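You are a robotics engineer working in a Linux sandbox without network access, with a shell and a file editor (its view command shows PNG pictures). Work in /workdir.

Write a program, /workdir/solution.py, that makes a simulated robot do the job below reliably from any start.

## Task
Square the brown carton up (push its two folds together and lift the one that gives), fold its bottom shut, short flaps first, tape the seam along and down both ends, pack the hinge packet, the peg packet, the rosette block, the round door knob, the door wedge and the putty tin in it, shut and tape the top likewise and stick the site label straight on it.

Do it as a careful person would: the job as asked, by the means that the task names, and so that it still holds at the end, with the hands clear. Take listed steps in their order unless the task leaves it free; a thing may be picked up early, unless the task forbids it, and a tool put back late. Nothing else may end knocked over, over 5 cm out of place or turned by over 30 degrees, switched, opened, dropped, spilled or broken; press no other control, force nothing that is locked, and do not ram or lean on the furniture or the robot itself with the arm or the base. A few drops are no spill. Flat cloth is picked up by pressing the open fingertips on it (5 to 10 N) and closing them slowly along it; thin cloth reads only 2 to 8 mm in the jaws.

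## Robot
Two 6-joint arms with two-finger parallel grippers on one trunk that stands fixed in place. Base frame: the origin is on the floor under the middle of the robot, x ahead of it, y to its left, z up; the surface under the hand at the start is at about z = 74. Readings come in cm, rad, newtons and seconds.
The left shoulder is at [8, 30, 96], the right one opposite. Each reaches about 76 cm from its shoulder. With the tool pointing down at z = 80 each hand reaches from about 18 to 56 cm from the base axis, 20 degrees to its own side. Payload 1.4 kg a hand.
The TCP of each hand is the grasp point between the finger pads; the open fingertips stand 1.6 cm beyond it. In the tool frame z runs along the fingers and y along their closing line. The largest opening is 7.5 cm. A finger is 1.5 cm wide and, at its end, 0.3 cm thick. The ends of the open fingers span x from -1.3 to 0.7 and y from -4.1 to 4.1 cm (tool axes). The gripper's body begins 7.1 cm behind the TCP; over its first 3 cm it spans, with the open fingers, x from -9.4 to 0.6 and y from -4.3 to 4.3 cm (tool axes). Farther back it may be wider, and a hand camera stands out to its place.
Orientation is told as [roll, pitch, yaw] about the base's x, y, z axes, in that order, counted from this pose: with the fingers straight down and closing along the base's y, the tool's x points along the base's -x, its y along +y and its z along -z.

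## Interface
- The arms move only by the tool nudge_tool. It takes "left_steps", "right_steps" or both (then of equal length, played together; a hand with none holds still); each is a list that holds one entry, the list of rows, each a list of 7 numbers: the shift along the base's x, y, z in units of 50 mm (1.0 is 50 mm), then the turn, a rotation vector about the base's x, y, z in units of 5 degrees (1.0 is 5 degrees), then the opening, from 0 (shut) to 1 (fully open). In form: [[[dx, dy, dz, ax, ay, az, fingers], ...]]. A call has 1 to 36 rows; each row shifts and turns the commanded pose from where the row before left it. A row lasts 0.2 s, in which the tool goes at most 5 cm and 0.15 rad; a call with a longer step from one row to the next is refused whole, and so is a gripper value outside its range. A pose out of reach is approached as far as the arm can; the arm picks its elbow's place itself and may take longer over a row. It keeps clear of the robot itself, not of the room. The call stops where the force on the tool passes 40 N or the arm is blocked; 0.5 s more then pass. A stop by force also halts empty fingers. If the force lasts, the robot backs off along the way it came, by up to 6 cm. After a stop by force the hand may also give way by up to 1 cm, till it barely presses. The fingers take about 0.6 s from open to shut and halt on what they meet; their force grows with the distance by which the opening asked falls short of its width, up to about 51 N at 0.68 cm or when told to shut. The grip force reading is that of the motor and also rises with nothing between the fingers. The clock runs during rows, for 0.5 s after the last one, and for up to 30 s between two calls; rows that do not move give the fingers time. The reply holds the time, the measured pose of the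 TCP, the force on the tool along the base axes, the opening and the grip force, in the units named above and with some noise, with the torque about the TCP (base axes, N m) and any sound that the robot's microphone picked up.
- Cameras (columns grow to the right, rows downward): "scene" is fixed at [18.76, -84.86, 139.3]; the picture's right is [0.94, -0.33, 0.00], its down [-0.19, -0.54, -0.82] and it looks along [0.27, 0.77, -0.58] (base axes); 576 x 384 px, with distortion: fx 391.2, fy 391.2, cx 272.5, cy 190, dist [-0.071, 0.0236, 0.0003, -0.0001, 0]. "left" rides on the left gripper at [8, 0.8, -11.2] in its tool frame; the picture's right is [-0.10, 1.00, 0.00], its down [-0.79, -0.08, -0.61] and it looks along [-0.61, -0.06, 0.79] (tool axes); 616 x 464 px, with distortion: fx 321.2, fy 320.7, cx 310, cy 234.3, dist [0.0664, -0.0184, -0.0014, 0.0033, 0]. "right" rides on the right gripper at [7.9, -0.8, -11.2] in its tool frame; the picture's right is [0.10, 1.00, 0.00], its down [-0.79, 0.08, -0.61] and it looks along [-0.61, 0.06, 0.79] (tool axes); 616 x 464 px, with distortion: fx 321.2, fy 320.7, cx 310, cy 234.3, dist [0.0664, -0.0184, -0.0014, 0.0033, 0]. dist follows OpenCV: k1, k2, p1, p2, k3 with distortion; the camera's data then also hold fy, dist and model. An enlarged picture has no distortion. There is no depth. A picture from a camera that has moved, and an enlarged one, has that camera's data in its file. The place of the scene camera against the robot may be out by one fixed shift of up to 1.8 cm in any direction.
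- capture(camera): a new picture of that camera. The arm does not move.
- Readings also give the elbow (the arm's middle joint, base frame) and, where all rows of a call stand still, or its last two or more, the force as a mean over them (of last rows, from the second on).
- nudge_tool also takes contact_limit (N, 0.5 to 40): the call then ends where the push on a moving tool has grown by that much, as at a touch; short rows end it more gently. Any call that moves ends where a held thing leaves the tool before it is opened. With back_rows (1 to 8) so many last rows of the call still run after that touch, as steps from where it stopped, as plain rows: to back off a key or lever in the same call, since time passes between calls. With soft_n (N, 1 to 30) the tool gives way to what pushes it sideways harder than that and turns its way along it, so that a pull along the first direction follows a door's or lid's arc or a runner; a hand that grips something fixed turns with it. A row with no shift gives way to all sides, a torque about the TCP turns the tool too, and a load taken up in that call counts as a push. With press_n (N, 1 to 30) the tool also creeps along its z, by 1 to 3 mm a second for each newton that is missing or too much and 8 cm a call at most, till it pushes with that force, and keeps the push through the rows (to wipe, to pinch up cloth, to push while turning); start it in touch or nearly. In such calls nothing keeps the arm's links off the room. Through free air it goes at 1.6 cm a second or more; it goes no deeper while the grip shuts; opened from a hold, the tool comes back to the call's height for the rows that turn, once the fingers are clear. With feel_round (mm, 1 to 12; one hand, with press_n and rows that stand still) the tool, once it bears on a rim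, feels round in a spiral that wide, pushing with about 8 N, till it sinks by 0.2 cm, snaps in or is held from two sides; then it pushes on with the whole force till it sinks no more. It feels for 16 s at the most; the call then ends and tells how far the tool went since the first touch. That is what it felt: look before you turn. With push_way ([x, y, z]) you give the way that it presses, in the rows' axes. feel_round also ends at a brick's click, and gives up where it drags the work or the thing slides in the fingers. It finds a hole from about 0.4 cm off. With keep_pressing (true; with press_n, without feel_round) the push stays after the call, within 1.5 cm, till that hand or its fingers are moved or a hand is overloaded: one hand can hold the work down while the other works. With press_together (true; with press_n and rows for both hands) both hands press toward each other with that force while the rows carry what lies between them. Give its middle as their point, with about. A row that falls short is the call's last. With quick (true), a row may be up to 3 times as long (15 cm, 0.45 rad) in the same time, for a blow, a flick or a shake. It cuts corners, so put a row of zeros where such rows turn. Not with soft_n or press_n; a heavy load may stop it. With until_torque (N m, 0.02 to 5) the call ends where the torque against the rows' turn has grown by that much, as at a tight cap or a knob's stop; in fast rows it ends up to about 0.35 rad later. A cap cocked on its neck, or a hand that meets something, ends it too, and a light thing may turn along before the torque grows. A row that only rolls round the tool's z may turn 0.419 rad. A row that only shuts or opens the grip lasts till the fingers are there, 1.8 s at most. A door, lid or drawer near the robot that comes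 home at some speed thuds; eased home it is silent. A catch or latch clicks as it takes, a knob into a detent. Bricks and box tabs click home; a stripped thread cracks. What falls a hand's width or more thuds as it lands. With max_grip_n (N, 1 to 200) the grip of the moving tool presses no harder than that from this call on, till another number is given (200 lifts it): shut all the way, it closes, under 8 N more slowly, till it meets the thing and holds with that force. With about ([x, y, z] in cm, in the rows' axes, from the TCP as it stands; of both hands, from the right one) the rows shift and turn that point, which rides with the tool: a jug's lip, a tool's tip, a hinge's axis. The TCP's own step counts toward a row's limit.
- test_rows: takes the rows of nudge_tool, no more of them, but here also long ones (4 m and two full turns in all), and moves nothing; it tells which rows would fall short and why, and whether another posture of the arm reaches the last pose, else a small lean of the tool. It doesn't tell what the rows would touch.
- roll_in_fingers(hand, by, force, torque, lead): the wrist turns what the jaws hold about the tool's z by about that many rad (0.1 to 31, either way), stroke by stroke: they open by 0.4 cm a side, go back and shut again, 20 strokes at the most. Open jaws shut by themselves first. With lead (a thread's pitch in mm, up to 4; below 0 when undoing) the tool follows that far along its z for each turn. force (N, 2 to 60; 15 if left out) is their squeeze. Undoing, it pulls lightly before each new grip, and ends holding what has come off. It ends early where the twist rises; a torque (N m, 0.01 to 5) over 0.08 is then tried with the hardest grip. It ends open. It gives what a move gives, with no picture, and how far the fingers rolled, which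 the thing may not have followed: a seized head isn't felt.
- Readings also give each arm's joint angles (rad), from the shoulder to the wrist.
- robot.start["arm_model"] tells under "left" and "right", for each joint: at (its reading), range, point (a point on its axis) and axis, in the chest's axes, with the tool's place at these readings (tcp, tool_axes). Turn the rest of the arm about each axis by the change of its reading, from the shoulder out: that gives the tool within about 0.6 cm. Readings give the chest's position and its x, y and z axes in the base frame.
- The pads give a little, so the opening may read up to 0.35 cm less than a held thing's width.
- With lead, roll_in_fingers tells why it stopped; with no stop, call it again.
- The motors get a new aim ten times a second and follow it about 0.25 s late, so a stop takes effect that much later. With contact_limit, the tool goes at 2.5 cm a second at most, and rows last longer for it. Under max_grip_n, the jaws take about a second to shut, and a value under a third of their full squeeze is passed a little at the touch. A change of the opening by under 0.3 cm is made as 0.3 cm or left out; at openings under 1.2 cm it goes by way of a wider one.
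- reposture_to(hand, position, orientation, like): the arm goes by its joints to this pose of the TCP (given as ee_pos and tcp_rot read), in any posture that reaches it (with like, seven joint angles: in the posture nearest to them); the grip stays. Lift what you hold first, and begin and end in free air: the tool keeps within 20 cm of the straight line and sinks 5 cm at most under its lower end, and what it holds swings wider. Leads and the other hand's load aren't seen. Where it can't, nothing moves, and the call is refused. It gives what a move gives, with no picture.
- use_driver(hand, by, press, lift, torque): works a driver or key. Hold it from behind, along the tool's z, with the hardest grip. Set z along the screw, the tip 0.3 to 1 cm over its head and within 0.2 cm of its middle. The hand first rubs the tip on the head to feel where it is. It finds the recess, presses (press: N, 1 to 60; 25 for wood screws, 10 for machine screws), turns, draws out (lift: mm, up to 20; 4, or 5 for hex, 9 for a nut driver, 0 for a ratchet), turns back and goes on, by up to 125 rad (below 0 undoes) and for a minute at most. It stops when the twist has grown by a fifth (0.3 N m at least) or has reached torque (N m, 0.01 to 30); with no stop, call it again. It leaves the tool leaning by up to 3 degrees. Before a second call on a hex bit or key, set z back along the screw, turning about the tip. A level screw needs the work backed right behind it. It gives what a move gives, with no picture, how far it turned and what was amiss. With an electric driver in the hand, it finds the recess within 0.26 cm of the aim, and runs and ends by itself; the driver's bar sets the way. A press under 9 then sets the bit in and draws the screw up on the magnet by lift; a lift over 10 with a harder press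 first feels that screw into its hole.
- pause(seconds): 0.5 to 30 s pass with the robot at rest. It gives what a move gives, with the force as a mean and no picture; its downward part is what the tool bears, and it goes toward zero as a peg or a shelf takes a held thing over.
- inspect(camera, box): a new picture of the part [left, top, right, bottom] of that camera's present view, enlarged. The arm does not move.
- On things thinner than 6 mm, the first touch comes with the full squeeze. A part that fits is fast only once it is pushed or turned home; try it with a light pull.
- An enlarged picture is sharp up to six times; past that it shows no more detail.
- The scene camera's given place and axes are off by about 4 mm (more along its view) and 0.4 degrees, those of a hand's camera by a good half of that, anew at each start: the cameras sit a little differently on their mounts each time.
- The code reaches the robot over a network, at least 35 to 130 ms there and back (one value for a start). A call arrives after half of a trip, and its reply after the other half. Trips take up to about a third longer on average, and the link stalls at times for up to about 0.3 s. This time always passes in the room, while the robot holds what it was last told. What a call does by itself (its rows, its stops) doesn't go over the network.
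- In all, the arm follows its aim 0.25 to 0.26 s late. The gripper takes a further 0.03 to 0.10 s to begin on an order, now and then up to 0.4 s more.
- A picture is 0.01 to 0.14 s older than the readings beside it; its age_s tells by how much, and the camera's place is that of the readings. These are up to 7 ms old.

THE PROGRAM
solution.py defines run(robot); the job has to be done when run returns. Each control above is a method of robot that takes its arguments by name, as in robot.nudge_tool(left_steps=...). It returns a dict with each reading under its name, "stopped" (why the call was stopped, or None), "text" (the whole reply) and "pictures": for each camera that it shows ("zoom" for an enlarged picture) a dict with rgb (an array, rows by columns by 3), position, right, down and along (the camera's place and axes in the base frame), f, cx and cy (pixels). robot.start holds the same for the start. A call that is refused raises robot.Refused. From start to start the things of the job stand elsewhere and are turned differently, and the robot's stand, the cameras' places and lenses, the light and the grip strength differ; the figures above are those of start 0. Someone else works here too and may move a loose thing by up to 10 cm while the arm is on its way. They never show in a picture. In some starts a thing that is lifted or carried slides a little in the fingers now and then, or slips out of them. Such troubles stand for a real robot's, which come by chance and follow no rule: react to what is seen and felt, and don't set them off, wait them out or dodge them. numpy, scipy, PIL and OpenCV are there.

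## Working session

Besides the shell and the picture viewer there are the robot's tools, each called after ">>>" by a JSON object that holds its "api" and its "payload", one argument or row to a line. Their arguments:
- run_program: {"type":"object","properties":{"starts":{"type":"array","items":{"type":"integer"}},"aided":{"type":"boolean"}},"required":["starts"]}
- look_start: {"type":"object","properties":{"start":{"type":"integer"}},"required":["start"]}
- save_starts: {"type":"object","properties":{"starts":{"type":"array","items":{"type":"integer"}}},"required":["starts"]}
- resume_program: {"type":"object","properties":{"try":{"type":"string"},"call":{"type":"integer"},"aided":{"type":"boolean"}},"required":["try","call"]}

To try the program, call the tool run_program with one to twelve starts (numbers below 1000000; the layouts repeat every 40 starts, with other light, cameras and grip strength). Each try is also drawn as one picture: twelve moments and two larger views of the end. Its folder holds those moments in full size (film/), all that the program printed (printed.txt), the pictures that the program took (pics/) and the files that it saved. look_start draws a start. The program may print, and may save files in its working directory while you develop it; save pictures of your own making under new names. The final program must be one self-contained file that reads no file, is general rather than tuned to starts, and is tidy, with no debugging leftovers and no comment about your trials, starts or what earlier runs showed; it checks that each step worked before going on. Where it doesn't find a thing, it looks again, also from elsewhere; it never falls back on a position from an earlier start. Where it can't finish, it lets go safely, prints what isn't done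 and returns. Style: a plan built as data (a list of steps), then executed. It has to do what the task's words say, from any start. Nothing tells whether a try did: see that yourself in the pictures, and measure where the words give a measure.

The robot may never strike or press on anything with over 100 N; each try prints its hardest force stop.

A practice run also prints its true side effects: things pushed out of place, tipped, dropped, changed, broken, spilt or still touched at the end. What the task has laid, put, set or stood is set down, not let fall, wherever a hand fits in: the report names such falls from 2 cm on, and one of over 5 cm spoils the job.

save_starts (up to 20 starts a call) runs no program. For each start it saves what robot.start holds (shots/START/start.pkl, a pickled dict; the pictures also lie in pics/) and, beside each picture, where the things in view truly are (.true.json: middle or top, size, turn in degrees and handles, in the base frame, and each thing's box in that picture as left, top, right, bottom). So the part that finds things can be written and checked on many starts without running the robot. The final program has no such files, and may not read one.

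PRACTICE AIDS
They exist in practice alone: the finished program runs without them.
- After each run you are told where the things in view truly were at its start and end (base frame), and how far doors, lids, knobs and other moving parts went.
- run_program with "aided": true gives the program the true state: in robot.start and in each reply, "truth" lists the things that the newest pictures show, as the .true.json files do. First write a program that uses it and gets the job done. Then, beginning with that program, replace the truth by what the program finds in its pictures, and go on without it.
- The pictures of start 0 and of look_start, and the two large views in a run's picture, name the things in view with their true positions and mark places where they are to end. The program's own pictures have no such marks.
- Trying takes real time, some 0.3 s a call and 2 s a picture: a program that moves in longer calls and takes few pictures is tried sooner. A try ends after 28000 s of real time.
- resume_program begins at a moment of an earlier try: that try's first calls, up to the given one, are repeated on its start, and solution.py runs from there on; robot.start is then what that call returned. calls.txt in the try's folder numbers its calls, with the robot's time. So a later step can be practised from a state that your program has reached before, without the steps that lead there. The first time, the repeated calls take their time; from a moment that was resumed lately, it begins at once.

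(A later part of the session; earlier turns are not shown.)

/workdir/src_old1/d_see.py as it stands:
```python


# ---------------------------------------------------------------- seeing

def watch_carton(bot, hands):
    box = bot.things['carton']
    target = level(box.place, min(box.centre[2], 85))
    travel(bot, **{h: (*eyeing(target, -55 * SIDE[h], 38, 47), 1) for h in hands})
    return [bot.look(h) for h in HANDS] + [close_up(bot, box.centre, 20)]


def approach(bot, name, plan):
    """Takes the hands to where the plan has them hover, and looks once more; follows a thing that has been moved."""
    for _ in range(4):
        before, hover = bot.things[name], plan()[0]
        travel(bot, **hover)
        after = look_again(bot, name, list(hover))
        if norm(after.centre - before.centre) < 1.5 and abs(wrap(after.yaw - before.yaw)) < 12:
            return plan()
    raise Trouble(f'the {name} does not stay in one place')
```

```bash
cd /workdir && cat src/c_room.py src/d_see.py
```

```text
# ---------------------------------------------------------------- the things and the room between them

LONG, SHORT, WALL, FLAP, CARD = 12.0, 8.5, 5.05, 8.4, 0.35
ITEMS = {'hinge packet': (8.0, 4.8, 2.8), 'peg packet': (7.5, 4.5, 3.4), 'rosette block': (5.6, 5.6, 2.4),
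         'round door knob': (4.8, 4.8, 3.9), 'door wedge': (8.4, 3.6, 3.0), 'putty tin': (5.4, 5.4, 3.4)}
TURNS = {'hinge packet': 180, 'peg packet': 180, 'rosette block': 90, 'round door knob': 0, 'door wedge': 360, 'putty tin': 0}
SIZES = {**ITEMS, 'gun': (30.7, 12.5, 5.8), 'feeder': (15.2, 12.0, 7.5)}


def prism(corners, foot, top, paint):
    """The faces and edges of an upright prism; `top` may give each corner a height of its own."""
    low, high = (np.column_stack([corners, np.broadcast_to(z, len(corners))]) for z in (foot, top))
    n, after = len(corners), np.roll(np.arange(len(corners)), -1)
    faces = [*np.stack([low, low[after], high[after], high], 1)] + [high[[i, i + 1, n - 2 - i, n - 1 - i]] for i in range(n // 2 - 1)]
    edges = [np.stack(ends, 1) for ends in [(low, low[after]), (high, high[after])] + [(low, high)] * (n == 4)]
    return np.array(faces), np.vstack(edges), [paint] * len(faces)


def slab(x0, x1, width, foot, top, paint, y=0.0):
    return prism([(x, y + s * width / 2) for x, s in ((x0, -1), (x0, 1), (x1, 1), (x1, -1))], foot, top, paint)


def drum(radius, foot, top, paint, x=0.0, y=0.0):
    return prism([(x + radius * cos(a), y + radius * sin(a)) for a in range(0, 360, 30)], foot, top, paint)


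SHAPES = {
    'hinge packet': [slab(-4, 4, 4.8, 0, 2.8, 'blue')],
    'peg packet': [slab(-3.75, 3.75, 4.5, 0, 3.4, 'green')],
    'rosette block': [slab(-2.8, 2.8, 5.6, 0, 2.0, 'mahogany')],
    'round door knob': [drum(2.2, 0, 0.4, 'black'), drum(2.42, 2.4, 3.2, 'black')],
    'door wedge': [slab(-4.2, 4.2, 3.6, 0, [3.4, 3.4, 0.3, 0.3], 'pine')],
    'putty tin': [drum(2.74, 0, 3.4, 'red')],
    'gun': [slab(-15.35, -3, 3.0, 1.7, 4.1, 'blue', -1.7), drum(5.5, 0.5, 5.3, 'orange', 3.4, 0.8),
            drum(3.7, 5.3, 5.4, 'blue', 3.4, 0.8), drum(1.2, 0.4, 5.4, None, 14.15, -5.05)],
    'feeder': [slab(-4.4, 7.6, 11.8, 0, 7.3, None), slab(-6.7, 4.7, 7.6, 7.5, 7.51, 'white')],
}


class Thing:
    """An upright block of the given size, by default standing on the table."""

    def __init__(self, size, place, yaw=0.0, foot=TABLE, name=None):
        self.size, self.yaw, self.name = np.array(size, float), yaw, name
        self.centre = level(place, foot + size[2] / 2)

    @property
    def axes(self):
        return turn(Z, self.yaw)

    @property
    def foot(self):
        return self.centre[2] - self.size[2] / 2

    def block(self):
        return self

    def distance(self, points):
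        beyond = np.abs((points - self.centre) @ self.axes) - self.size / 2
        return norm(np.maximum(beyond, 0)) + np.minimum(beyond.max(-1), 0)

    def varied(self, change):
        return Thing(self.size, self.centre + vec(*change[:2], 0), wrap(self.yaw + change[2]), self.foot, self.name)

    def shape(self):
        faces, edges, paints = (np.concatenate(part) for part in zip(*SHAPES[self.name]))
        origin = level(self.centre, self.foot)
        return origin + faces @ self.axes.T, origin + edges @ self.axes.T, paints


class Carton:
    """The carton as twelve panels. Its own x runs along the short walls, y along the long ones, z to the upper end.

    A pitch of -90 lays that end toward the robot; a skew of -90 folds the walls flat.
    Flap angles (0 open, 90 shut) are those of the left, right, near and far flap.
    """

    def __init__(self, place, yaw, pitch=0.0, skew=0.0, upper=(0, 0, 0, 0), lower=(0, 0, 0, 0)):
        self.place, self.yaw, self.pitch, self.skew = level(place, TABLE), yaw, pitch, skew
        self.upper, self.lower = np.array(upper, float), np.array(lower, float)

    def but(self, **changes):
        return Carton(**{**vars(self), **changes})

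    @property
    def axes(self):
        return turn(Z, self.yaw) @ turn(Y, self.pitch)

    @property
    def centre(self):
        return self.place + Z * (CARD / 2 - (self.own_panels() @ self.axes[2]).min())

    def own_panels(self):
        short = vec(cos(self.skew), sin(self.skew), 0)
        walls = [(s * LONG * Y, short, SHORT, s * np.cross(short, Z), WALL - 0.2) for s in (1, -1)]
        walls += [(s * SHORT * short, Y, LONG, -s * X, WALL + 0.15) for s in (-1, 1)]
        walls = [(mid - inward * CARD / 2, along, half, inward, hinge) for mid, along, half, inward, hinge in walls]
        panels = [[mid + along * half * i + Z * hinge * j for i, j in ((-1, -1), (1, -1), (1, 1), (-1, 1))]
                  for mid, along, half, _, hinge in walls]
        for end, angles in ((Z, self.upper), (-Z, self.lower)):
            for (mid, along, half, inward, hinge), angle in zip(walls, angles):
                flap = FLAP * (end * cos(angle) + inward * sin(angle))
                panels.append([mid + end * hinge + along * (half - 0.3) * i + flap * j
                               for i, j in ((-1, 0), (1, 0), (1, 1), (-1, 1))])
        return np.array(panels)

    def panels(self):
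        return self.centre + self.own_panels() @ self.axes.T

    def varied(self, change):
        return self.but(place=self.place + vec(*change[:2], 0), yaw=self.yaw + change[2],
                        skew=max(-88.0, self.skew + change[3]), upper=np.minimum(self.upper + change[4:8], [170, 170, 91, 91]))

    def shape(self):
        panels = self.panels()
        normals = np.cross(panels[:, 1] - panels[:, 0], panels[:, 3] - panels[:, 0])[:, None]
        faces = np.vstack([panels + side * normals / norm(normals)[..., None] for side in (CARD / 2, -CARD / 2)])
        return faces, np.stack([faces, np.roll(faces, -1, 1)], 2).reshape(-1, 2, 3), np.array(['card'] * 24)

    def block(self):
        corners = (self.panels().reshape(-1, 3) - self.place) @ turn(Z, self.yaw)
        low, high = corners.min(0) - CARD / 2, corners.max(0) + CARD / 2
        return Thing(high - low, self.place + turn(Z, self.yaw) @ (low + high) / 2, self.yaw)


PLATFORM = Thing((29, 91, 10.2), (2.5, 0), foot=76)
FINGER = np.array([(0.4, -1.3), (-0.4, -1.3), (0.3, 0), (-1.5, 0), (0.1, 1.3), (-2.6, 1.3), (-0.2, 2.6), (-3.9, 2.6),
                   (-0.4, 4.2), (-3, 4.2), (-5.7, 4.2), (-8.3, 5.2)])
PALM = np.array([(x, y, -7, 1.8) for x in (-1, -4.4, -7.8) for y in (-2.7, 0, 2.7)]
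                + [(-4.4, 0, z, 3.1) for z in (-10.5, -13.5, -16.6)]
                + [(8, 0, -11.2, 1.8), (5, 0, -11, 0.8), (2, 0, -11, 0.8)])


def line(a, b, count):
    return np.linspace(a, b, count)


def balls(points, radius):
    return np.column_stack([points, np.broadcast_to(radius, len(points))])


def moved(spheres, p, R):
    return balls(p + spheres[:, :3] @ R.T, spheres[:, 3])


def body(hand, q, opening):
    """Spheres (centre and radius) that fill an arm with its hand."""
    p, R, points, axes = chain(hand, q)
    radius = 0.3 + 0.15 * (FINGER[:, 1] + 1.3)
    fingers = [np.column_stack([FINGER[:, 0], s * (opening / 2 + radius - 0.15), -FINGER[:, 1], radius]) for s in (1, -1)]
    motor = SIDE[hand] * axes[4] * 7.2
    return np.vstack([moved(np.vstack([*fingers, PALM]), p, R), balls(line(points[4], points[4] + motor, 3), 3.1),
                      balls(line(points[3], points[3] + motor, 2), 3.3), balls(line(points[3], points[2], 7), 4.3),
                      balls(line(points[2], points[1], 6), 5.0)])


def gap(a, b):
    return (cdist(a[:, :3], b[:, :3]) - a[:, 3:] - b[:, 3]).min()


def room(spheres, blocks):
    return min((block.distance(spheres[:, :3]) - spheres[:, 3]).min() for block in blocks)


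class Limb:
    """The other arm, as something to keep clear of."""

    def __init__(self, arm):
        self.spheres = np.vstack([body(arm.hand, joints(arm.hand, *arm.aim)[0], 7.5 * arm.grip), moved(arm.held, *arm.aim)])

    def distance(self, points):
        return (cdist(points, self.spheres[:, :3]) - self.spheres[:, 3]).min(1)


def blocks_of(bot, *but):
    return [thing.block() for name, thing in bot.things.items() if name not in but]


def clearance(bot, hand, pose, opening, blocks, least=0.0):
    """How far the arm and what it holds keep from the blocks, the table and the platform; below 0 out of reach."""
    q, margin = joints(hand, *pose)
    if margin < least:
        return 30 * margin - 5
    spheres = body(hand, q, opening)
    plain = room(spheres[:-3], [PLATFORM])
    spheres = np.vstack([spheres, moved(bot.arm[hand].held, *pose)])
    return min(plain, room(spheres, blocks or [PLATFORM]), (spheres[:, 2] - spheres[:, 3]).min() - TABLE + 1.5)


def ways_between(hand, start, end):
    """Ways from pose to pose: through the joints, then over rising heights, then by postures off to the side."""
    for height in (0, 86, 92, 98, 104, 110):
        rise, fall = ([(q, R) for q in line(p, level(p, max(p[2], height)), int(max(height - p[2], 0) / 3) + 1)]
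                      for p, R in (start, end))
        rise, fall = ([part[0]] + [pose for pose in part[1:] if joints(hand, *pose)[1] > 0] for part in (rise, fall))
        yield rise[1:] + swing(hand, rise[-1], fall[-1]) + fall[-2::-1]
    chance, ends = np.random.default_rng(0), np.array([joints(hand, *pose)[0] for pose in (start, end)])
    for spread in line(0.15, 0.5, 120):
        q = chance.dirichlet((1, 1)) @ ends + spread * chance.normal(size=6)
        by = chain(hand, np.clip(q, LIMITS[:, 0] + 0.1, LIMITS[:, 1] - 0.1))[:2]
        yield swing(hand, start, by) + swing(hand, by, end)


def route(bot, hand, end, opening, blocks):
    """The first way to a pose that keeps clear of all things; at its ends it may be as near as they are."""
    start = bot.arm[hand].aim
    width = 7.5 * max(opening, bot.arm[hand].grip)
    least = min(0.01, reach(hand, (start, end))) - 0.01
    ends = [(pose[0], clearance(bot, hand, pose, width, blocks, least)) for pose in (start, end)]
    best = (-np.inf, None)
    for way in ways_between(hand, start, end):
        spare = np.inf
        for pose in way:
            asked = min(2.5, *(free - 0.3 + 0.25 * norm(pose[0] - p) for p, free in ends))
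            spare = min(spare, clearance(bot, hand, pose, width, blocks, least) - asked)
            if spare < best[0]:
                break
        if spare > best[0] + 0.2 or spare >= 0:
            best = spare, way
        if spare >= 0:
            break
    require(best[0] > -2, f'no free way for the {hand} hand')
    return [(*pose, opening) for pose in best[1]]


def travel(bot, **goals):
    """Takes hands through free air to (position, axes, opening); one after the other where they would meet."""
    def least_gap(stages):
        at = {h: bot.arm[h].aim for h in HANDS}
        gaps = []
        for stage in stages:
            for k in range(max(map(len, stage.values()))):
                at.update({h: way[min(k, len(way) - 1)][:2] for h, way in stage.items()})
                gaps.append(gap(*(body(h, joints(h, *at[h])[0], 7.5) for h in HANDS)))
        return min(min(gaps), 3.0)

    for arm in [bot.arm[h] for h in HANDS if h not in goals and not norm(bot.arm[h].push) and not len(bot.arm[h].held)]:
        if any(room(body(h, joints(h, *goal[:2])[0], 7.5), [Limb(arm)]) < 2 for h, goal in goals.items()):
            goals[arm.hand] = *posture(arm.hand, ASIDE), 1
    blocks = blocks_of(bot) + [Limb(bot.arm[h]) for h in HANDS if h not in goals]
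    ways = {h: route(bot, h, goal[:2], goal[2], blocks) for h, goal in goals.items()}
    singly = [{h: way} for h, way in ways.items()]
    stages = max(([ways], singly, singly[::-1]), key=least_gap)
    if len(goals) == 2 and least_gap(stages) < 1:
        for hand, other, goal in (('right', bot.left, (*posture('right', ASIDE), goals['right'][2])),
                                  ('left', bot.right, goals['left']), ('right', bot.left, goals['right'])):
            bot.go(hand, *route(bot, hand, goal[:2], goal[2], blocks + [Limb(other)]), step=4.5, turn_step=0.14)
    else:
        for stage in stages:
            bot.move(**stage, step=4.5, turn_step=0.14)
    bot.regain()


def eyeing(target, bearing, slope, distance):
    """The tool pose whose camera sees a point beside the fingers, looking along a bearing and down a slope."""
    out = -turn(Z, bearing) @ X
    R = end_on(out, 90 - slope - 20)
    return target + distance * (out * cos(slope) + Z * sin(slope)) - R @ vec(8, 0, -11.2), R


def end_on(out, lean):
    """Tool axes for a hand that leans toward `out` and closes across it, with its camera on that side."""
    return frame(-Z * cos(lean) - out * sin(lean), np.cross(out, Z))


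def against(edge, way, R, depth):
    """The TCP at which shut fingers, pushing along `way` with their tips `depth` below a level edge, touch it."""
    h = np.linspace(-1.6, 4.6, 63)
    back = np.interp(h, [-1.6, 0, 2.5, 3.8, 4.6], [-0.6, -2, -4.5, -6.5, -9.4])
    rims = np.vstack([np.column_stack([x, s * (0.79 + 0.305 * h), -h]) for x in (back, 0.59 - 0.07 * h) for s in (1, -1)])
    rims = rims @ R.T
    height, along = rims[:, 2].min() + depth, np.cross(Z, way)
    return edge - Z * height - way * (rims[rims[:, 2] <= height] @ way).max() - along * (1.2 * R[:, 2] @ along)


# ---------------------------------------------------------------- finding the things

CELL = 0.4
AHEAD, ACROSS = np.arange(12, 80, CELL), np.arange(-76, 76, CELL)
BENDS = {'skew': vec(15, 0, 0, 0, 0), 'short flaps': vec(0, 20, 20, 0, 0), 'long flaps': vec(0, 0, 0, 15, 15)}


def table_tones(views):
    """The tones of the table in one camera's pictures: of all that lies on it, it is the plainest."""
    grid = sheet(line(40, 66, 27), line(-45, 60, 100), TABLE)
    seen = np.vstack([tones(view.sample(view.rgb, grid))[view.sample(view.free, grid) > 250] for view in views])
    middle = np.median(seen[seen[:, 1] - seen[:, 2] < np.median(seen[:, 1] - seen[:, 2])], 0)
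    for _ in range(3):
        middle = np.median(seen[norm(seen[:, 1:] - middle[1:]) < 0.07], 0)
    return middle


def best_fit(guesses, views, spread, others):
    """The best fit from several first guesses, each in the pictures that show it best; none may lie in another thing."""
    faces, best = [other.shape()[0] for other in others], (guesses[0], -1.0)
    for guess in guesses:
        probe = Probe(guess)
        ranked = sorted(views, key=lambda view: -probe.weights(guess, view, faces)[0].sum() / norm(guess.centre - view.eye))
        thing, merit = fit(guess, ranked[:5], spread, others)
        if merit > best[1] and all(other.block().distance(level(thing.centre, TABLE + 0.3)) > 0 for other in others):
            best = thing, merit
    return best


class Survey:
    """Pictures of the whole table, merged into views from above."""

    def __init__(self, views):
        self.views, self.tops = views, {}

    def from_above(self, height):
        """The tones that most pictures agree on at a height, on a level grid; not a number where none shows it."""
        if height not in self.tops:
            grid, layers = sheet(AHEAD, ACROSS, TABLE + height), []
            for view in self.views:
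                shown = (norm(grid - view.eye) < 3 * (view.eye[2] - TABLE - height)) & (view.sample(view.free, grid) > 250)
                layers.append(np.where(shown[..., None], tones(view.sample(view.rgb, grid)) - view.table, np.nan))
            self.tops[height] = np.ma.median(np.ma.masked_invalid(layers), 0).filled(np.nan)
        return self.tops[height]

    def edges(self):
        """How near the table comes to the robot, and how far it goes to the right and to the left."""
        def onset(strip, count):
            return np.argmax(np.convolve(strip, [1] * 8 + [-1] * 8, 'same')[:count])

        bare = np.nan_to_num(likeness(self.from_above(0), 'table'), nan=-1) > 0
        front = np.mean([AHEAD[onset(bare[:, np.abs(ACROSS - y) < 10].mean(1), 75)] for y in (-35, 35)])
        strip = bare[(AHEAD > front + 2) & (AHEAD < 70)].mean(0)
        return front, ACROSS[onset(strip, 85)], ACROSS[-1 - onset(strip[::-1], 70)]

    def patches(self, height, paint, size, allowed):
        """The middles of the patches that best suit a paint, the best one first."""
        like = np.nan_to_num(likeness(self.from_above(height), paint), nan=-1).astype(np.float32)
        like, grid = cv2.GaussianBlur(like, (0, 0), size / 3 / CELL) - 3 * ~allowed, sheet(AHEAD, ACROSS, TABLE)
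        for _ in range(4):
            middle = grid[np.unravel_index(like.argmax(), like.shape)]
            like[norm(grid - middle) < size + 2] = -9
            yield middle

    def guesses(self, name, allowed):
        """For each likely place of a thing, the ways in which it may lie there."""
        if name == 'carton':
            return ([Carton(p, 8, -90, -88)] for p in self.patches(0, 'card', 22, allowed))
        if name == 'gun':
            return ([Thing(SIZES[name], p - turn(Z, yaw) @ ROLL, yaw, name=name) for yaw in range(0, 360, 90)]
                    for p in self.patches(4, 'orange', 9, allowed))
        if name == 'feeder':
            return ([Thing(SIZES[name], p, yaw, name=name) for yaw in (-20, 15)]
                    for p in self.patches(7.5, 'white', 8, allowed & (ACROSS < -15) & (AHEAD < 70)[:, None]))
        return ([Thing(SIZES[name], p, yaw, name=name) for yaw in range(0, TURNS[name], 90) or [0]]
                for p in self.patches(2.3, SHAPES[name][0][2][0], 4, allowed))

    def seek(self, name, others, edges):
        """Finds a thing anywhere on the table by its paint; returns it with the merit of its fit."""
        grid, (front, right, left) = sheet(AHEAD, ACROSS, TABLE), edges
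        x, y = grid[..., 0], grid[..., 1]
        allowed = np.all([x > front, x < 77, y > right, y < left] + [other.block().distance(grid) > 0.5 for other in others], 0)
        fits = []
        for guesses in self.guesses(name, allowed):
            fits.append(best_fit(guesses, self.views, [2, 2, 25 * bool(TURNS.get(name, 1))], others))
            if fits[-1][1] > 0.1:
                break
        return max(fits, key=lambda found: found[1])


def others_than(bot, name):
    return [thing for other, thing in bot.things.items() if other != name]


def look_round(bot, hands, shift):
    """New pictures of the whole table, from those postures of the survey, shifted a little, that are free."""
    views = []
    for degrees in SURVEY:
        poses = {h: posture(h, np.add(degrees, [shift, 0, -abs(shift), 0, 0, 0])) for h in hands}
        poses = {h: (*pose, bot.arm[h].idle()) for h, pose in poses.items() if clearance(bot, h, pose, 7.5, blocks_of(bot)) > 3}
        if poses:
            travel(bot, **poses)
            views += [bot.look(h) for h in poses]
    travel(bot, **{h: (*posture(h, REST), bot.arm[h].idle()) for h in hands})
    return views


def take_stock(bot):
    """Finds the edges of the table and all things of the job."""
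    survey = Survey(bot.known.pop('survey'))
    edges = bot.known['edges'] = survey.edges()
    bot.known['work place'] = vec(np.clip(edges[0] + 9, 39, 45), 0, TABLE)
    for name in ('carton', 'gun', 'feeder', *ITEMS):
        for shift in (0, -12, 10):
            survey = Survey(survey.views + look_round(bot, HANDS, shift)) if shift else survey
            thing, merit = survey.seek(name, others_than(bot, name), edges)
            seen(bot, name, thing, merit)
            if merit > 0:
                break
        require(merit > 0, f'the {name} is not found')
        bot.things[name] = thing


def refit(bot, name, views, bends=()):
    """Looks for a thing where it is expected and, since it may have been moved, round about. True if it is there."""
    thing, others = bot.things[name], others_than(bot, name)
    give = sum((BENDS[bend] for bend in bends), np.r_[0, 4 * (thing.upper < 80)] * (thing.skew > -80)) if name == 'carton' else []
    turns = bool(TURNS.get(name, 1))
    fits = [best_fit([thing], views, np.r_[shift, shift, angle * turns, give], others) for shift, angle in ((1.5, 6), (5, 16))]
    thing, merit = max(fits, key=lambda found: found[1])
    seen(bot, name, thing, merit, views)
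    if merit > 0:
        bot.things[name], bot.known['last views'] = thing, views
    return merit > 0


def watch(bot, name, hands, aside):
    """Takes the hands to where their cameras see a thing well, and takes a picture with each."""
    thing, blocks, goals = bot.things[name], blocks_of(bot), {}
    target = level(thing.centre, min(thing.centre[2], 85))
    for h in hands:
        if name == 'carton':
            bearing, slope, distance = -55 * SIDE[h], 38, 47
        else:
            bearing, slope, distance = heading(target - vec(6, 30 * SIDE[h], 0)), 60, 36
        options = [(eyeing(target, bearing + aside + 15 * i, slope + 10 * j, distance + 6 * k), i * i + j * j + k * k)
                   for i in range(-2, 3) for j in range(-2, 3) for k in (-1, 0, 1, 2)]
        options.sort(key=lambda option: option[1] + 200 * max(0, 0.1 - joints(h, *option[0])[1]))
        goals[h] = (*max(options[:30], key=lambda option: min(3, clearance(bot, h, option[0], 7.5, blocks)))[0], bot.arm[h].idle())
    travel(bot, **goals)
    return [bot.look(h) for h in hands]


def find(bot, name, *bends, hands=HANDS):
    """Finds a thing anew: from where it is best seen, then from other sides, then all over the table."""
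    views = []
    for aside in (0, 25, -25):
        views += watch(bot, name, hands, aside)
        if refit(bot, name, views, bends):
            return bot.things[name]
    require(name != 'carton', 'the carton is not where and as it should be')
    thing, merit = Survey(look_round(bot, hands, 0)).seek(name, others_than(bot, name), bot.known['edges'])
    require(merit > 0, f'the {name} is not found')
    bot.things[name] = thing
    return thing


def approach(bot, name, plan):
    """Takes the hands to where the plan has them hover, and looks once more; follows a thing that has been moved."""
    for _ in range(4):
        before, hover = bot.things[name], plan()[0]
        travel(bot, **hover)
        if not refit(bot, name, [bot.look(h) for h in hover]):
            find(bot, name, hands=list(hover))
            travel(bot, **plan()[0])
        after = bot.things[name]
        if norm(after.centre - before.centre) < 1.5 and abs(wrap(after.yaw - before.yaw, TURNS.get(name, 360) or 1)) < 12:
            return plan()
    raise Trouble(f'the {name} does not stay in one place')
```

```bash
cd /workdir && cat src/e_carton.py src/f_turn.py
```

```text
# ---------------------------------------------------------------- making up the carton

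def reach(hand, poses):
    return min(joints(hand, *pose[:2])[1] for pose in poses)


def first_in_reach(hand, options, poses_of):
    """The first option whose poses are well within reach, or else the best one."""
    return max(options, key=lambda option: min(0.15, reach(hand, poses_of(option))))


def squaring_place(bot):
    """Where the flat carton leaves the right hand room beside the feeder and the left one room before the robot."""
    flat = bot.things['carton']
    least = max(45.0, bot.known['edges'][0] + 16.7 + 7 * sin(max(flat.yaw, 0)))
    return vec(max(flat.place[0], least), min(flat.place[1], max(1.0, bot.things['feeder'].centre[1] + 39)), TABLE)


def shove_right(bot):
    """Two left fingertips push the flat carton by its left fold, on a curve that takes out some of its turn."""
    def plan():
        flat, blocks = bot.things['carton'], blocks_of(bot, 'carton')
        fold = flat.place + (LONG + SHORT + 1.3) * flat.axes[:, 1] + 0.3 * Z

        def merit(option):
            p, R = option
            return min(0.3, *(room(body('left', joints('left', p + up * Z, R)[0], 6), blocks) for up in (0, 2, 4))) + \
                10 * min(0.1, reach('left', [(p + 5 * Z, R)]))

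        tools = [turn(Z, flat.yaw) @ turn(X, roll) @ rpy(0, 0, -90) for roll in (-20, -12, -5)]
        p, R = max(((tip(fold + aside * flat.axes[:, 2], R), R) for aside in (0, 1, -1) for R in tools), key=merit)
        return dict(left=(p + 5 * Z, R, 0.8)), flat, p, R

    _, flat, p, R = approach(bot, 'carton', plan)
    bot.go('left', (p,), step=1.2, settle=2)
    way, place, yaw = [], flat.place, flat.yaw
    while place[1] > squaring_place(bot)[1] + 0.5:
        place, yaw = place - turn(Z, yaw) @ Y, yaw - np.clip(yaw, -0.8, 0.8)
        F = turn(Z, yaw - flat.yaw)
        way.append((place + F @ (p - 0.7 * flat.axes[:, 1] - flat.place), F @ R))
    show(bot, 'low', ['left']); bot.look('right')
    bot.go('left', *way, step=1, settle=1)
    show(bot, 'far', ['left']); bot.look('right'); spy(bot, 'far')
    bot.go('left', (bot.left.aim[0] + Y + 5 * Z,))
    bot.things['carton'] = flat.but(place=place, yaw=yaw)


def shove_ahead(bot):
    """A left fingertip pushes the flat carton away from the robot by the middle of its near edge."""
    def plan():
        flat = bot.things['carton']
        R = turn(Z, flat.yaw) @ turn(Y, -8) @ rpy(0, 0, -90)
        p = tip(flat.place + (WALL + FLAP + 1.5) * flat.axes[:, 2] + 0.4 * Z, R)
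        return dict(left=(p + 5 * Z, R, 1)), flat, p

    _, flat, p = approach(bot, 'carton', plan)
    ahead, distance = -flat.axes[:, 2], squaring_place(bot)[0] - flat.place[0]
    bot.go('left', (None, None, 0), (p,), step=1.2, settle=2)
    show(bot, 'low', ['left'])
    bot.go('left', (p + (distance + 1.2) * ahead,), step=1, settle=1)
    show(bot, 'far', ['left']); bot.look('right'); spy(bot, 'far')
    bot.go('left', (p + distance * ahead + 5 * Z,), step=2)
    bot.things['carton'] = flat.but(place=flat.place + distance * ahead)


def bring_carton(bot):
    """Slides the flat carton to where both hands have room to work on it."""
    for _ in range(4):
        ahead, right = np.abs(squaring_place(bot) - bot.things['carton'].place)[:2]
        if ahead < 1 and right < 3.5:
            return
        (shove_ahead if right < 3.5 else shove_right)(bot)
        find(bot, 'carton')
    raise Trouble('the flat carton is out of the way of the hands')


def prong(flat, angle, R, depth, push=0.0, down=0.0):
    """The pose at which the lower of the open right fingers bears the right fold, raised by an angle."""
    right = -flat.axes[:, 1]
    up, out = right * cos(angle) + Z * sin(angle), right * sin(angle) - Z * cos(angle)
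    hinge = flat.place + (LONG + SHORT * sin(flat.skew)) * right + CARD * Z
    corner = hinge + CARD * out + 2 * SHORT * up + 2 * flat.axes[:, 2]
    slope = max(angle, 60)
    return tip(corner - depth * (right * cos(slope) + Z * sin(slope)) + 2.5 * R[:, 1], R), R, 5 / 7.5, -push * right - down * Z


def on_ledge(flat, lean, out, z):
    """The pose of the shut left fingers at the ledge where the lower long flap of the flat carton stands out."""
    R = turn(Z, flat.yaw) @ turn(Y, -lean) @ rpy(0, 0, -90)
    p = flat.place - (1.5 + SHORT * sin(flat.skew)) * flat.axes[:, 1] + (WALL + FLAP + 0.15 + out) * flat.axes[:, 2]
    return tip(level(p, z), R), R


def press_ledge(bot, flat):
    """From a touch of the table: goes in just over the lower flap till it meets the upper one, presses down and leans back."""
    def stage(lean, out, z, push=NONE):
        return *on_ledge(flat, lean, out, table + z), 0, push

    table, height = bot.left.tips()[2], 0.68
    for _ in range(4):
        bot.go('left', stage(18, 1.3, 0.8), stage(18, 0.9, height), step=0.5, settle=2)
        bot.go('left', stage(18, -0.7, height), step=0.5)
        note('ledge', table - TABLE, bot.left.tips()[2] - table)
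        bot.go('left', stage(18, -0.7, 0.35, -5 * Z), step=0.3)
        sunk = bot.left.tips()[2] - table
        note('pressed', sunk)
        if 0.08 < sunk < 0.55:
            return bot.go('left', stage(33, -0.8, 0.4, -10 * Z - 2 * flat.axes[:, 2]), turn_step=0.07)
        height -= np.sign(sunk - 0.3) * 0.17
        bot.go('left', stage(18, -0.3, 1.6), stage(18, 1.3, 1.6), step=0.8)
    raise Trouble('the fingertip does not find the edge of the lower flap')


def square_up(bot):
    """Pushes the right fold of the flat carton toward the left one, lifts it and bends the walls past square.

    A left fingertip holds the other side down, by the ledge where the lower long flap stands out.
    """
    def plan():
        flat = bot.things['carton']
        right, start = -flat.axes[:, 1], 90 + flat.skew
        forks = [turn(Z, flat.yaw) @ turn(X, 30) @ rpy(0, pitch) for pitch in range(-12, -56, -6)]
        RR = first_in_reach('right', forks, lambda R: [prong(flat, angle, R, 2.2) for angle in (40, 90, 139)])
        fold = prong(flat, start, RR, 0.2 + start / 20)[0]
        return dict(left=(*on_ledge(flat, 18, 1.3, TABLE + 6), 1), right=(fold + 1.5 * right + 6 * Z, RR, 1)), flat, fold

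    hover, flat, fold = approach(bot, 'carton', plan)
    right, start, R = -flat.axes[:, 1], 90 + flat.skew, hover['right'][1]
    beside, touch = fold + 1.5 * right, (None, None, None, -3 * Z)
    bot.move([(*hover['left'][:2], 0), on_ledge(flat, 18, 1.3, TABLE + 1)], [(*hover['right'][:2], 5 / 7.5), (beside + Z,)], step=1.2, settle=1)
    bot.move([on_ledge(flat, 18, 1.3, TABLE), touch], [(beside - 0.3 * Z,), touch], step=0.4, rest=1)
    low = (bot.right.pose()[0][2] - fold[2] + 0.15) * Z
    note('low', low[2], np.degrees(np.arcsin(R[0, 2])))
    press_ledge(bot, flat)
    bot.go('right', (beside + low, None, None, NONE), (fold + low,), (None, None, None, -4 * right), step=0.6)
    note('at fold', bot.right.pose()[0] - fold - low)
    rising = [prong(flat, angle, R, 0.2 + angle / 20, 4.5 - angle / 25) for angle in line(start, 40, 5)]
    bot.go('right', *[(p + low, *rest) for p, *rest in rising], step=0.8)
    spy(bot, '40')
    bot.go('right', *[prong(flat, angle, R, 2.2, 2.5) for angle in (55, 72, 90)], step=1.5)
    spy(bot, '90')
    bot.go('right', *[prong(flat, angle, R, 2.2, 2, down) for angle, down in ((105, 1), (120, 2), (132, 4), (139, 5))], step=1.5, rest=2)
    spy(bot, '139')
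    bot.go('right', *[prong(flat, angle, R, 2.2) for angle in (125, 110, 95, 80)], step=1)
    p = prong(flat, 72, R, 1.2)[0]
    bot.move([(None, None, None, NONE), on_ledge(flat, 33, 1.5, TABLE + 3.5)], [(p,), (p + 3 * right + 5 * Z,)], step=2)
    bot.things['carton'] = flat.but(place=flat.place + (SHORT * sin(flat.skew) + 1.5) * right, skew=-10.0)
    require(find(bot, 'carton', 'skew').skew > -30, 'the carton has not stayed open')


def pinch(bot, *hands):
    """Shuts the fingers on a flap; where they halt early, they get a second and a third go."""
    for _ in range(3):
        bot.move(**{h: [(None, None, 0)] for h in hands}, rest=2)
        loose = [h for h in hands if bot.arm[h].opening > 0.6]
        if not loose:
            break
        note('loose', bot.left.opening, bot.right.opening)
        bot.move(**{h: [(None, None, min(1, bot.arm[h].opening / 7.5 + 0.15))] for h in loose}, rest=1)
    require(all(0.1 < bot.arm[h].opening < 1.2 for h in hands), 'a flap is not in the fingers')


def stand_up(bot):
    """Takes the lying carton by the flap of its roof, swings it upright clear of the table and stands it at the work place."""
    box, place = bot.things['carton'], bot.known['work place']
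    up, along, toward = box.axes.T
    depth = WALL + 0.35 if box.lower[0] > 45 else WALL + FLAP + 0.15
    start = box.centre + (SHORT + 0.1) * (up * cos(box.skew) + along * sin(box.skew)) + 10.9 * toward
    end = place + (SHORT + 0.1) * turn(Z, box.skew) @ X

    def poses(hand, bearing):
        def stage(angle, lift):
            share = max(0, angle - 20) / 70
            F = turn(Z, box.yaw * (1 - share)) @ turn(Y, max(angle, 20))
            height = TABLE + (10.9 + depth) * sin(angle) + (start[2] - TABLE) * cos(angle) + lift
            p = level((start - 1.5 * toward) * (1 - share) + end * share, height)
            return p + 4 * side * F @ Y, frame(F @ vec(cos(bearing), -side * sin(bearing), 0), side * F @ Z)

        side = SIDE[hand]
        at, (p, R) = (start + 4 * side * along, stage(0, 0)[1]), stage(90, -0.3)
        return dict(hover=[(at[0] + 4.8 * toward, at[1])], at=[at, (at[0] + 2 * Z, at[1]), stage(16, 1.2)],
                    swing=[stage(angle, 2.5) for angle in (26, 45, 60, 75, 90)], down=[(p, R)],
                    away=[(p + vec(-0.7, 2 * side, 5), turn(Y, -20) @ R), (p + vec(-10, 16 * side, 7), turn(Y, -25) @ R)])

    def merit(option):
        hand, way = option[0], poses(*option)
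        free = min(clearance(bot, hand, pose, 5, blocks_of(bot, 'carton'), -1) for pose in way['hover'] + way['at'])
        return min(0.12, reach(hand, sum(way.values(), []))) + 0.1 * min(0.8, free) - abs(option[1] - 50) / 5000

    hand, bearing = max(((h, bearing) for h in HANDS for bearing in (40, 50, 60)), key=merit)
    way = poses(hand, bearing)
    note('grip', hand, bearing, merit((hand, bearing)))
    travel(bot, **{hand: (*way['hover'][0], 0.7)})
    bot.go(hand, way['at'][0], step=2)
    spy(bot, 'at')
    bot.go(hand, (*way['at'][1], 0.45), way['at'][2], step=1, rest=1)
    pinch(bot, hand)
    spy(bot, 'pinch')
    bot.go(hand, *way['swing'], step=2, rest=2)
    spy(bot, 'hang')
    bot.go(hand, *way['down'], step=0.8, settle=1)
    spy(bot, 'down')
    bot.go(hand, (None, None, 0.8), rest=3)
    bot.go(hand, *way['away'], step=1.5)
    bot.things['carton'] = box.but(place=place, yaw=0.0, pitch=0.0)
    find(bot, 'carton', 'skew')


def true_up(bot):
    """Pinches both short flaps, racks the walls past square and back, and breaks the creases of these flaps."""
    box, place = bot.things['carton'], bot.known['work place']
    height = box.centre[2] + 10.6

    def grip(hand, place, yaw, skew, up=0.0):
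        return level(place + turn(Z, yaw) @ Y * LONG * SIDE[hand], height + up), rpy(0, -33, yaw + skew)

    def bent(hand, roll):
        (p, R), F = grip(hand, place, 0, 0), turn(X, roll)
        crease = level(p, box.centre[2] + WALL - 0.2)
        return crease + F @ (p - crease), F @ R

    travel(bot, **{h: (*grip(h, box.place, box.yaw, box.skew, 6), 1) for h in HANDS})
    bot.both(lambda h: [grip(h, box.place, box.yaw, box.skew)], step=2.5)
    pinch(bot, *HANDS)
    bot.both(lambda h: [grip(h, place, -15, 45)])
    spy(bot, 'racked')
    bot.both(lambda h: [(*grip(h, place, 0, 0), 0, -2.5 * Z)], settle=0)
    for side in (1, -1):
        bot.both(lambda h: [bent(h, side * angle * (1 if SIDE[h] == side else 0.7)) for angle in (14, 28, 40, 20, 0)], step=1.5)
        spy(bot, 'creased')
    bot.both(lambda h: [(None, None, 0.6, NONE)], rest=2)
    bot.both(lambda h: [grip(h, place, 0, 0, 6)])
    bot.things['carton'] = box.but(place=place, yaw=0.0, skew=0.0, upper=(15, 15, 0, 0))
    require(abs(find(bot, 'carton', 'skew').skew) < 9, 'the carton is not square')


def fold_short_flaps(bot, depth, hold):
    """Folds both short flaps at once, far enough past shut that they spring back to lie level."""
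    box = bot.things['carton']

    def stage(hand, angle, push=0.0, away=0.0):
        out = box.axes[:, 1] * SIDE[hand]
        R = end_on(out, np.interp(angle, [0, 90, 130, 160], [50, 45, 35, 12]))
        face = out * cos(angle) + Z * sin(angle)
        p = box.centre + out * (LONG + 0.15 + away) + Z * (WALL - 0.2) + 6.2 * (Z * cos(angle) - out * sin(angle))
        return tip(p, R), R, 1, -push * face

    travel(bot, **{h: stage(h, 0, away=3)[:3] for h in HANDS})
    bot.both(lambda h: [stage(h, angle, 5.5 * min(1, angle / 45)) for angle in np.linspace(10, depth, 10)], step=1.5)
    bot.wait(hold)
    spy(bot, 'over')
    bot.both(lambda h: [stage(h, angle) for angle in (130, 110, 90, 70, 45)], step=1.5)
    bot.things['carton'] = box.but(upper=(88, 88, 0, 0))
    require(min(find(bot, 'carton', 'skew', 'short flaps').upper[:2]) > 80, 'the short flaps have sprung back')


def fold_long_flaps(bot):
    """Bends both long flaps by their ends. The right fingers come to lie on the near flap, which frees the left hand
    to straddle the seam and hold both flaps shut."""
    box = bot.things['carton']
    goal = box.but(place=taping_place(bot), yaw=0.0, skew=0.0, upper=[90] * 4)

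    def stage(hand, angle, opening, push=0.0, share=1.0, back=0.0, up=0.0, roll=None, tilt=0.0):
        F = turn(Z, box.yaw + (goal.yaw - box.yaw) * share)
        out, side = F @ Y * SIDE[hand], -F @ X * SIDE[hand]
        lean, end, radius = {'left': (72, 9.8, 5.6), 'right': (60, 8.5, 6.0)}[hand]
        face = side * cos(angle) + Z * sin(angle)
        R = turn(np.cross(side, Z), angle if roll is None else roll) @ end_on(out, lean + tilt)
        p = box.centre + (goal.place - box.place) * share + Z * (WALL + 0.15) + side * SHORT + out * (end + back)
        p = p + (radius + up) * (Z * cos(angle) - side * sin(angle)) + CARD / 2 * face
        return tip(p, R), R, opening / 7.5, -push * face

    def straddle(angle, push=0.0, up=0.0):
        R = end_on(Y, 40)
        p = goal.centre + 8.5 * Y + Z * (WALL + CARD + 6.3 * cos(angle) + up)
        return tip(p, R), R, 2 * (SHORT + 0.1 - 6.3 * sin(angle)) / 7.5, -push * Z

    travel(bot, **{h: stage(h, 0, 6, share=0, back=4, up=2, roll=15 * (h == 'right'))[:3] for h in HANDS})
    bot.both(lambda h: [stage(h, 0, 6, share=0)], settle=1)
    pinch(bot, *HANDS)
    spy(bot, 'pinch')
    bot.both(lambda h: [stage(h, angle, 0, push, share) for angle, push, share in
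                        ((0, 0, 0.4), (12, 4, 0.5), (24, 6, 0.6), (36, 6, 0.8), (48, 5, 1))], step=1.5)
    spy(bot, '48')
    bot.go('left', stage('left', 58, 0, 7, roll=56), stage('left', 68, 0, 8, roll=58), step=1.5)
    spy(bot, 'near')
    bot.go('right', stage('right', 56, 0, 7), stage('right', 63, 0, 10), step=1.5)
    spy(bot, 'trap')
    bot.move([stage('left', 63, 1.0, roll=56), stage('left', 63, 1.0, back=3, roll=50, tilt=2)], [stage('right', 63, 0, 13)], step=1.2)
    spy(bot, 'out')
    bot.go('left', stage('left', 35, 3, back=3, up=4, roll=15, tilt=-15), straddle(60, up=4.5), step=3)
    bot.go('left', straddle(60, up=0.8), straddle(62, 6), straddle(66, 14), step=1)
    spy(bot, 'straddle')
    bot.go('right', stage('right', 63, 0.9, 2), stage('right', 63, 0.9, back=4.5), stage('right', 50, 0.9, back=6, up=3, tilt=-8), step=1.5)
    spy(bot, 'right out')
    bot.go('left', straddle(73, 15), straddle(81, 16), straddle(90, 19), step=1)
    bot.things['carton'] = goal
    require(min(find(bot, 'carton', 'skew', 'long flaps', hands=['right']).upper[2:]) > 75, 'the long flaps are not shut')
    bot.things['carton'] = bot.things['carton'].but(upper=[90] * 4)


# ---------------------------------------------------------------- turning the carton

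def swivel(bot, half, lever, first, degrees, place):
    """Turns the shut carton on the table: two fingers push opposite walls, each near one end of its wall."""
    box = bot.things['carton']
    top = box.centre[2] + WALL + CARD

    def stage(hand, share, push=0.0, away=0.0, up=0.0):
        out = turn(Z, first + degrees * share) @ X * SIDE[hand]
        edge = box.place + (place - box.place) * share + out * (half + CARD / 2 + away)
        edge = level(edge + np.cross(Z, out) * lever * np.sign(degrees), top + up)
        offset = edge - vec(6, 30 * SIDE[hand], top)
        R = rpy(0, -np.clip(2 * (norm(offset) - 37), 15, 35) - 1.5 * up, heading(offset))
        return against(edge, -out, R, 2.5), R, 0, -push * out

    travel(bot, **{h: stage(h, 0, away=1.6, up=5)[:3] for h in HANDS})
    bot.both(lambda h: [stage(h, 0, away=1.6), stage(h, 0)], step=2)
    count = int(abs(degrees) / 10) + 4
    bot.both(lambda h: [stage(h, share, 1.5) for share in line(0, 1, count + 1)[1:]], step=1.5, rest=1)
    spy(bot, 'swivel')
    bot.both(lambda h: [stage(h, 1, away=1.5), stage(h, 1, away=2, up=5)], step=2)
    bot.things['carton'] = box.but(place=place, yaw=wrap(box.yaw + degrees - 45, 180) + 45)
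    return find(bot, 'carton')


def turn_round(bot):
    """Turns the carton end for end."""
    place = taping_place(bot)
    box = bot.things['carton']
    box = swivel(bot, SHORT, 8, box.yaw, 100 - box.yaw, place)
    box = swivel(bot, LONG, 5.5, box.yaw - 90, 180 - box.yaw, place)
    require(abs(box.yaw) < 14 and norm(box.place - place) < 5, 'the carton has not turned round')


def lay_over(bot):
    """Lays the carton on its far wall. Two fingertips nip it by the near edges of its end walls and lift it,
    so that it swings round between them till its open end faces the robot."""
    box = bot.things['carton']
    goal = box.but(place=vec(max(43, bot.known['work place'][0] - 1), -1, TABLE), yaw=0.0, pitch=90.0)
    nip = vec(-6.8, 0, -1.3)
    start, end = (at.centre + at.axes @ nip for at in (box, goal))

    def stage(hand, share, height, push=0.0, away=0.0):
        F = turn(Z, box.yaw * (1 - share))
        out, ahead = F @ Y * SIDE[hand], F @ turn(Y, 35 + 35 * share) @ X
        R = frame(ahead * cos(40) - out * sin(40), SIDE[hand] * (ahead * sin(40) + out * cos(40)))
        return tip(level(start + (end - start) * share, height) + out * (LONG + CARD + 0.25 + away), R), R, 0, -push * out

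    travel(bot, **{h: stage(h, 0, start[2] + 2, away=3)[:3] for h in HANDS})
    bot.both(lambda h: [stage(h, 0, start[2], away=0.8)], settle=2)
    bot.both(lambda h: [stage(h, 0, start[2]), stage(h, 0, start[2], 7.5)], step=0.6)
    spy(bot, 'nip', HANDS)
    bot.both(lambda h: [stage(h, 0.5, TABLE + 18, 7.5)], step=1)
    spy(bot, 'half', HANDS)
    bot.both(lambda h: [stage(h, 1, TABLE + 21, 7.5)], step=0.5, rest=6)
    spy(bot, 'hang', HANDS)
    bot.both(lambda h: [stage(h, 1, end[2] - 0.5, 7.5), stage(h, 1, end[2] - 0.5), stage(h, 1, end[2], away=1.5)], step=0.6)
    bot.both(lambda h: [stage(h, 1, end[2] + 4, away=3)])
    bot.things['carton'] = goal.but(pitch=-90.0, skew=-box.skew, upper=box.lower, lower=[90] * 4)
    find(bot, 'carton')
```

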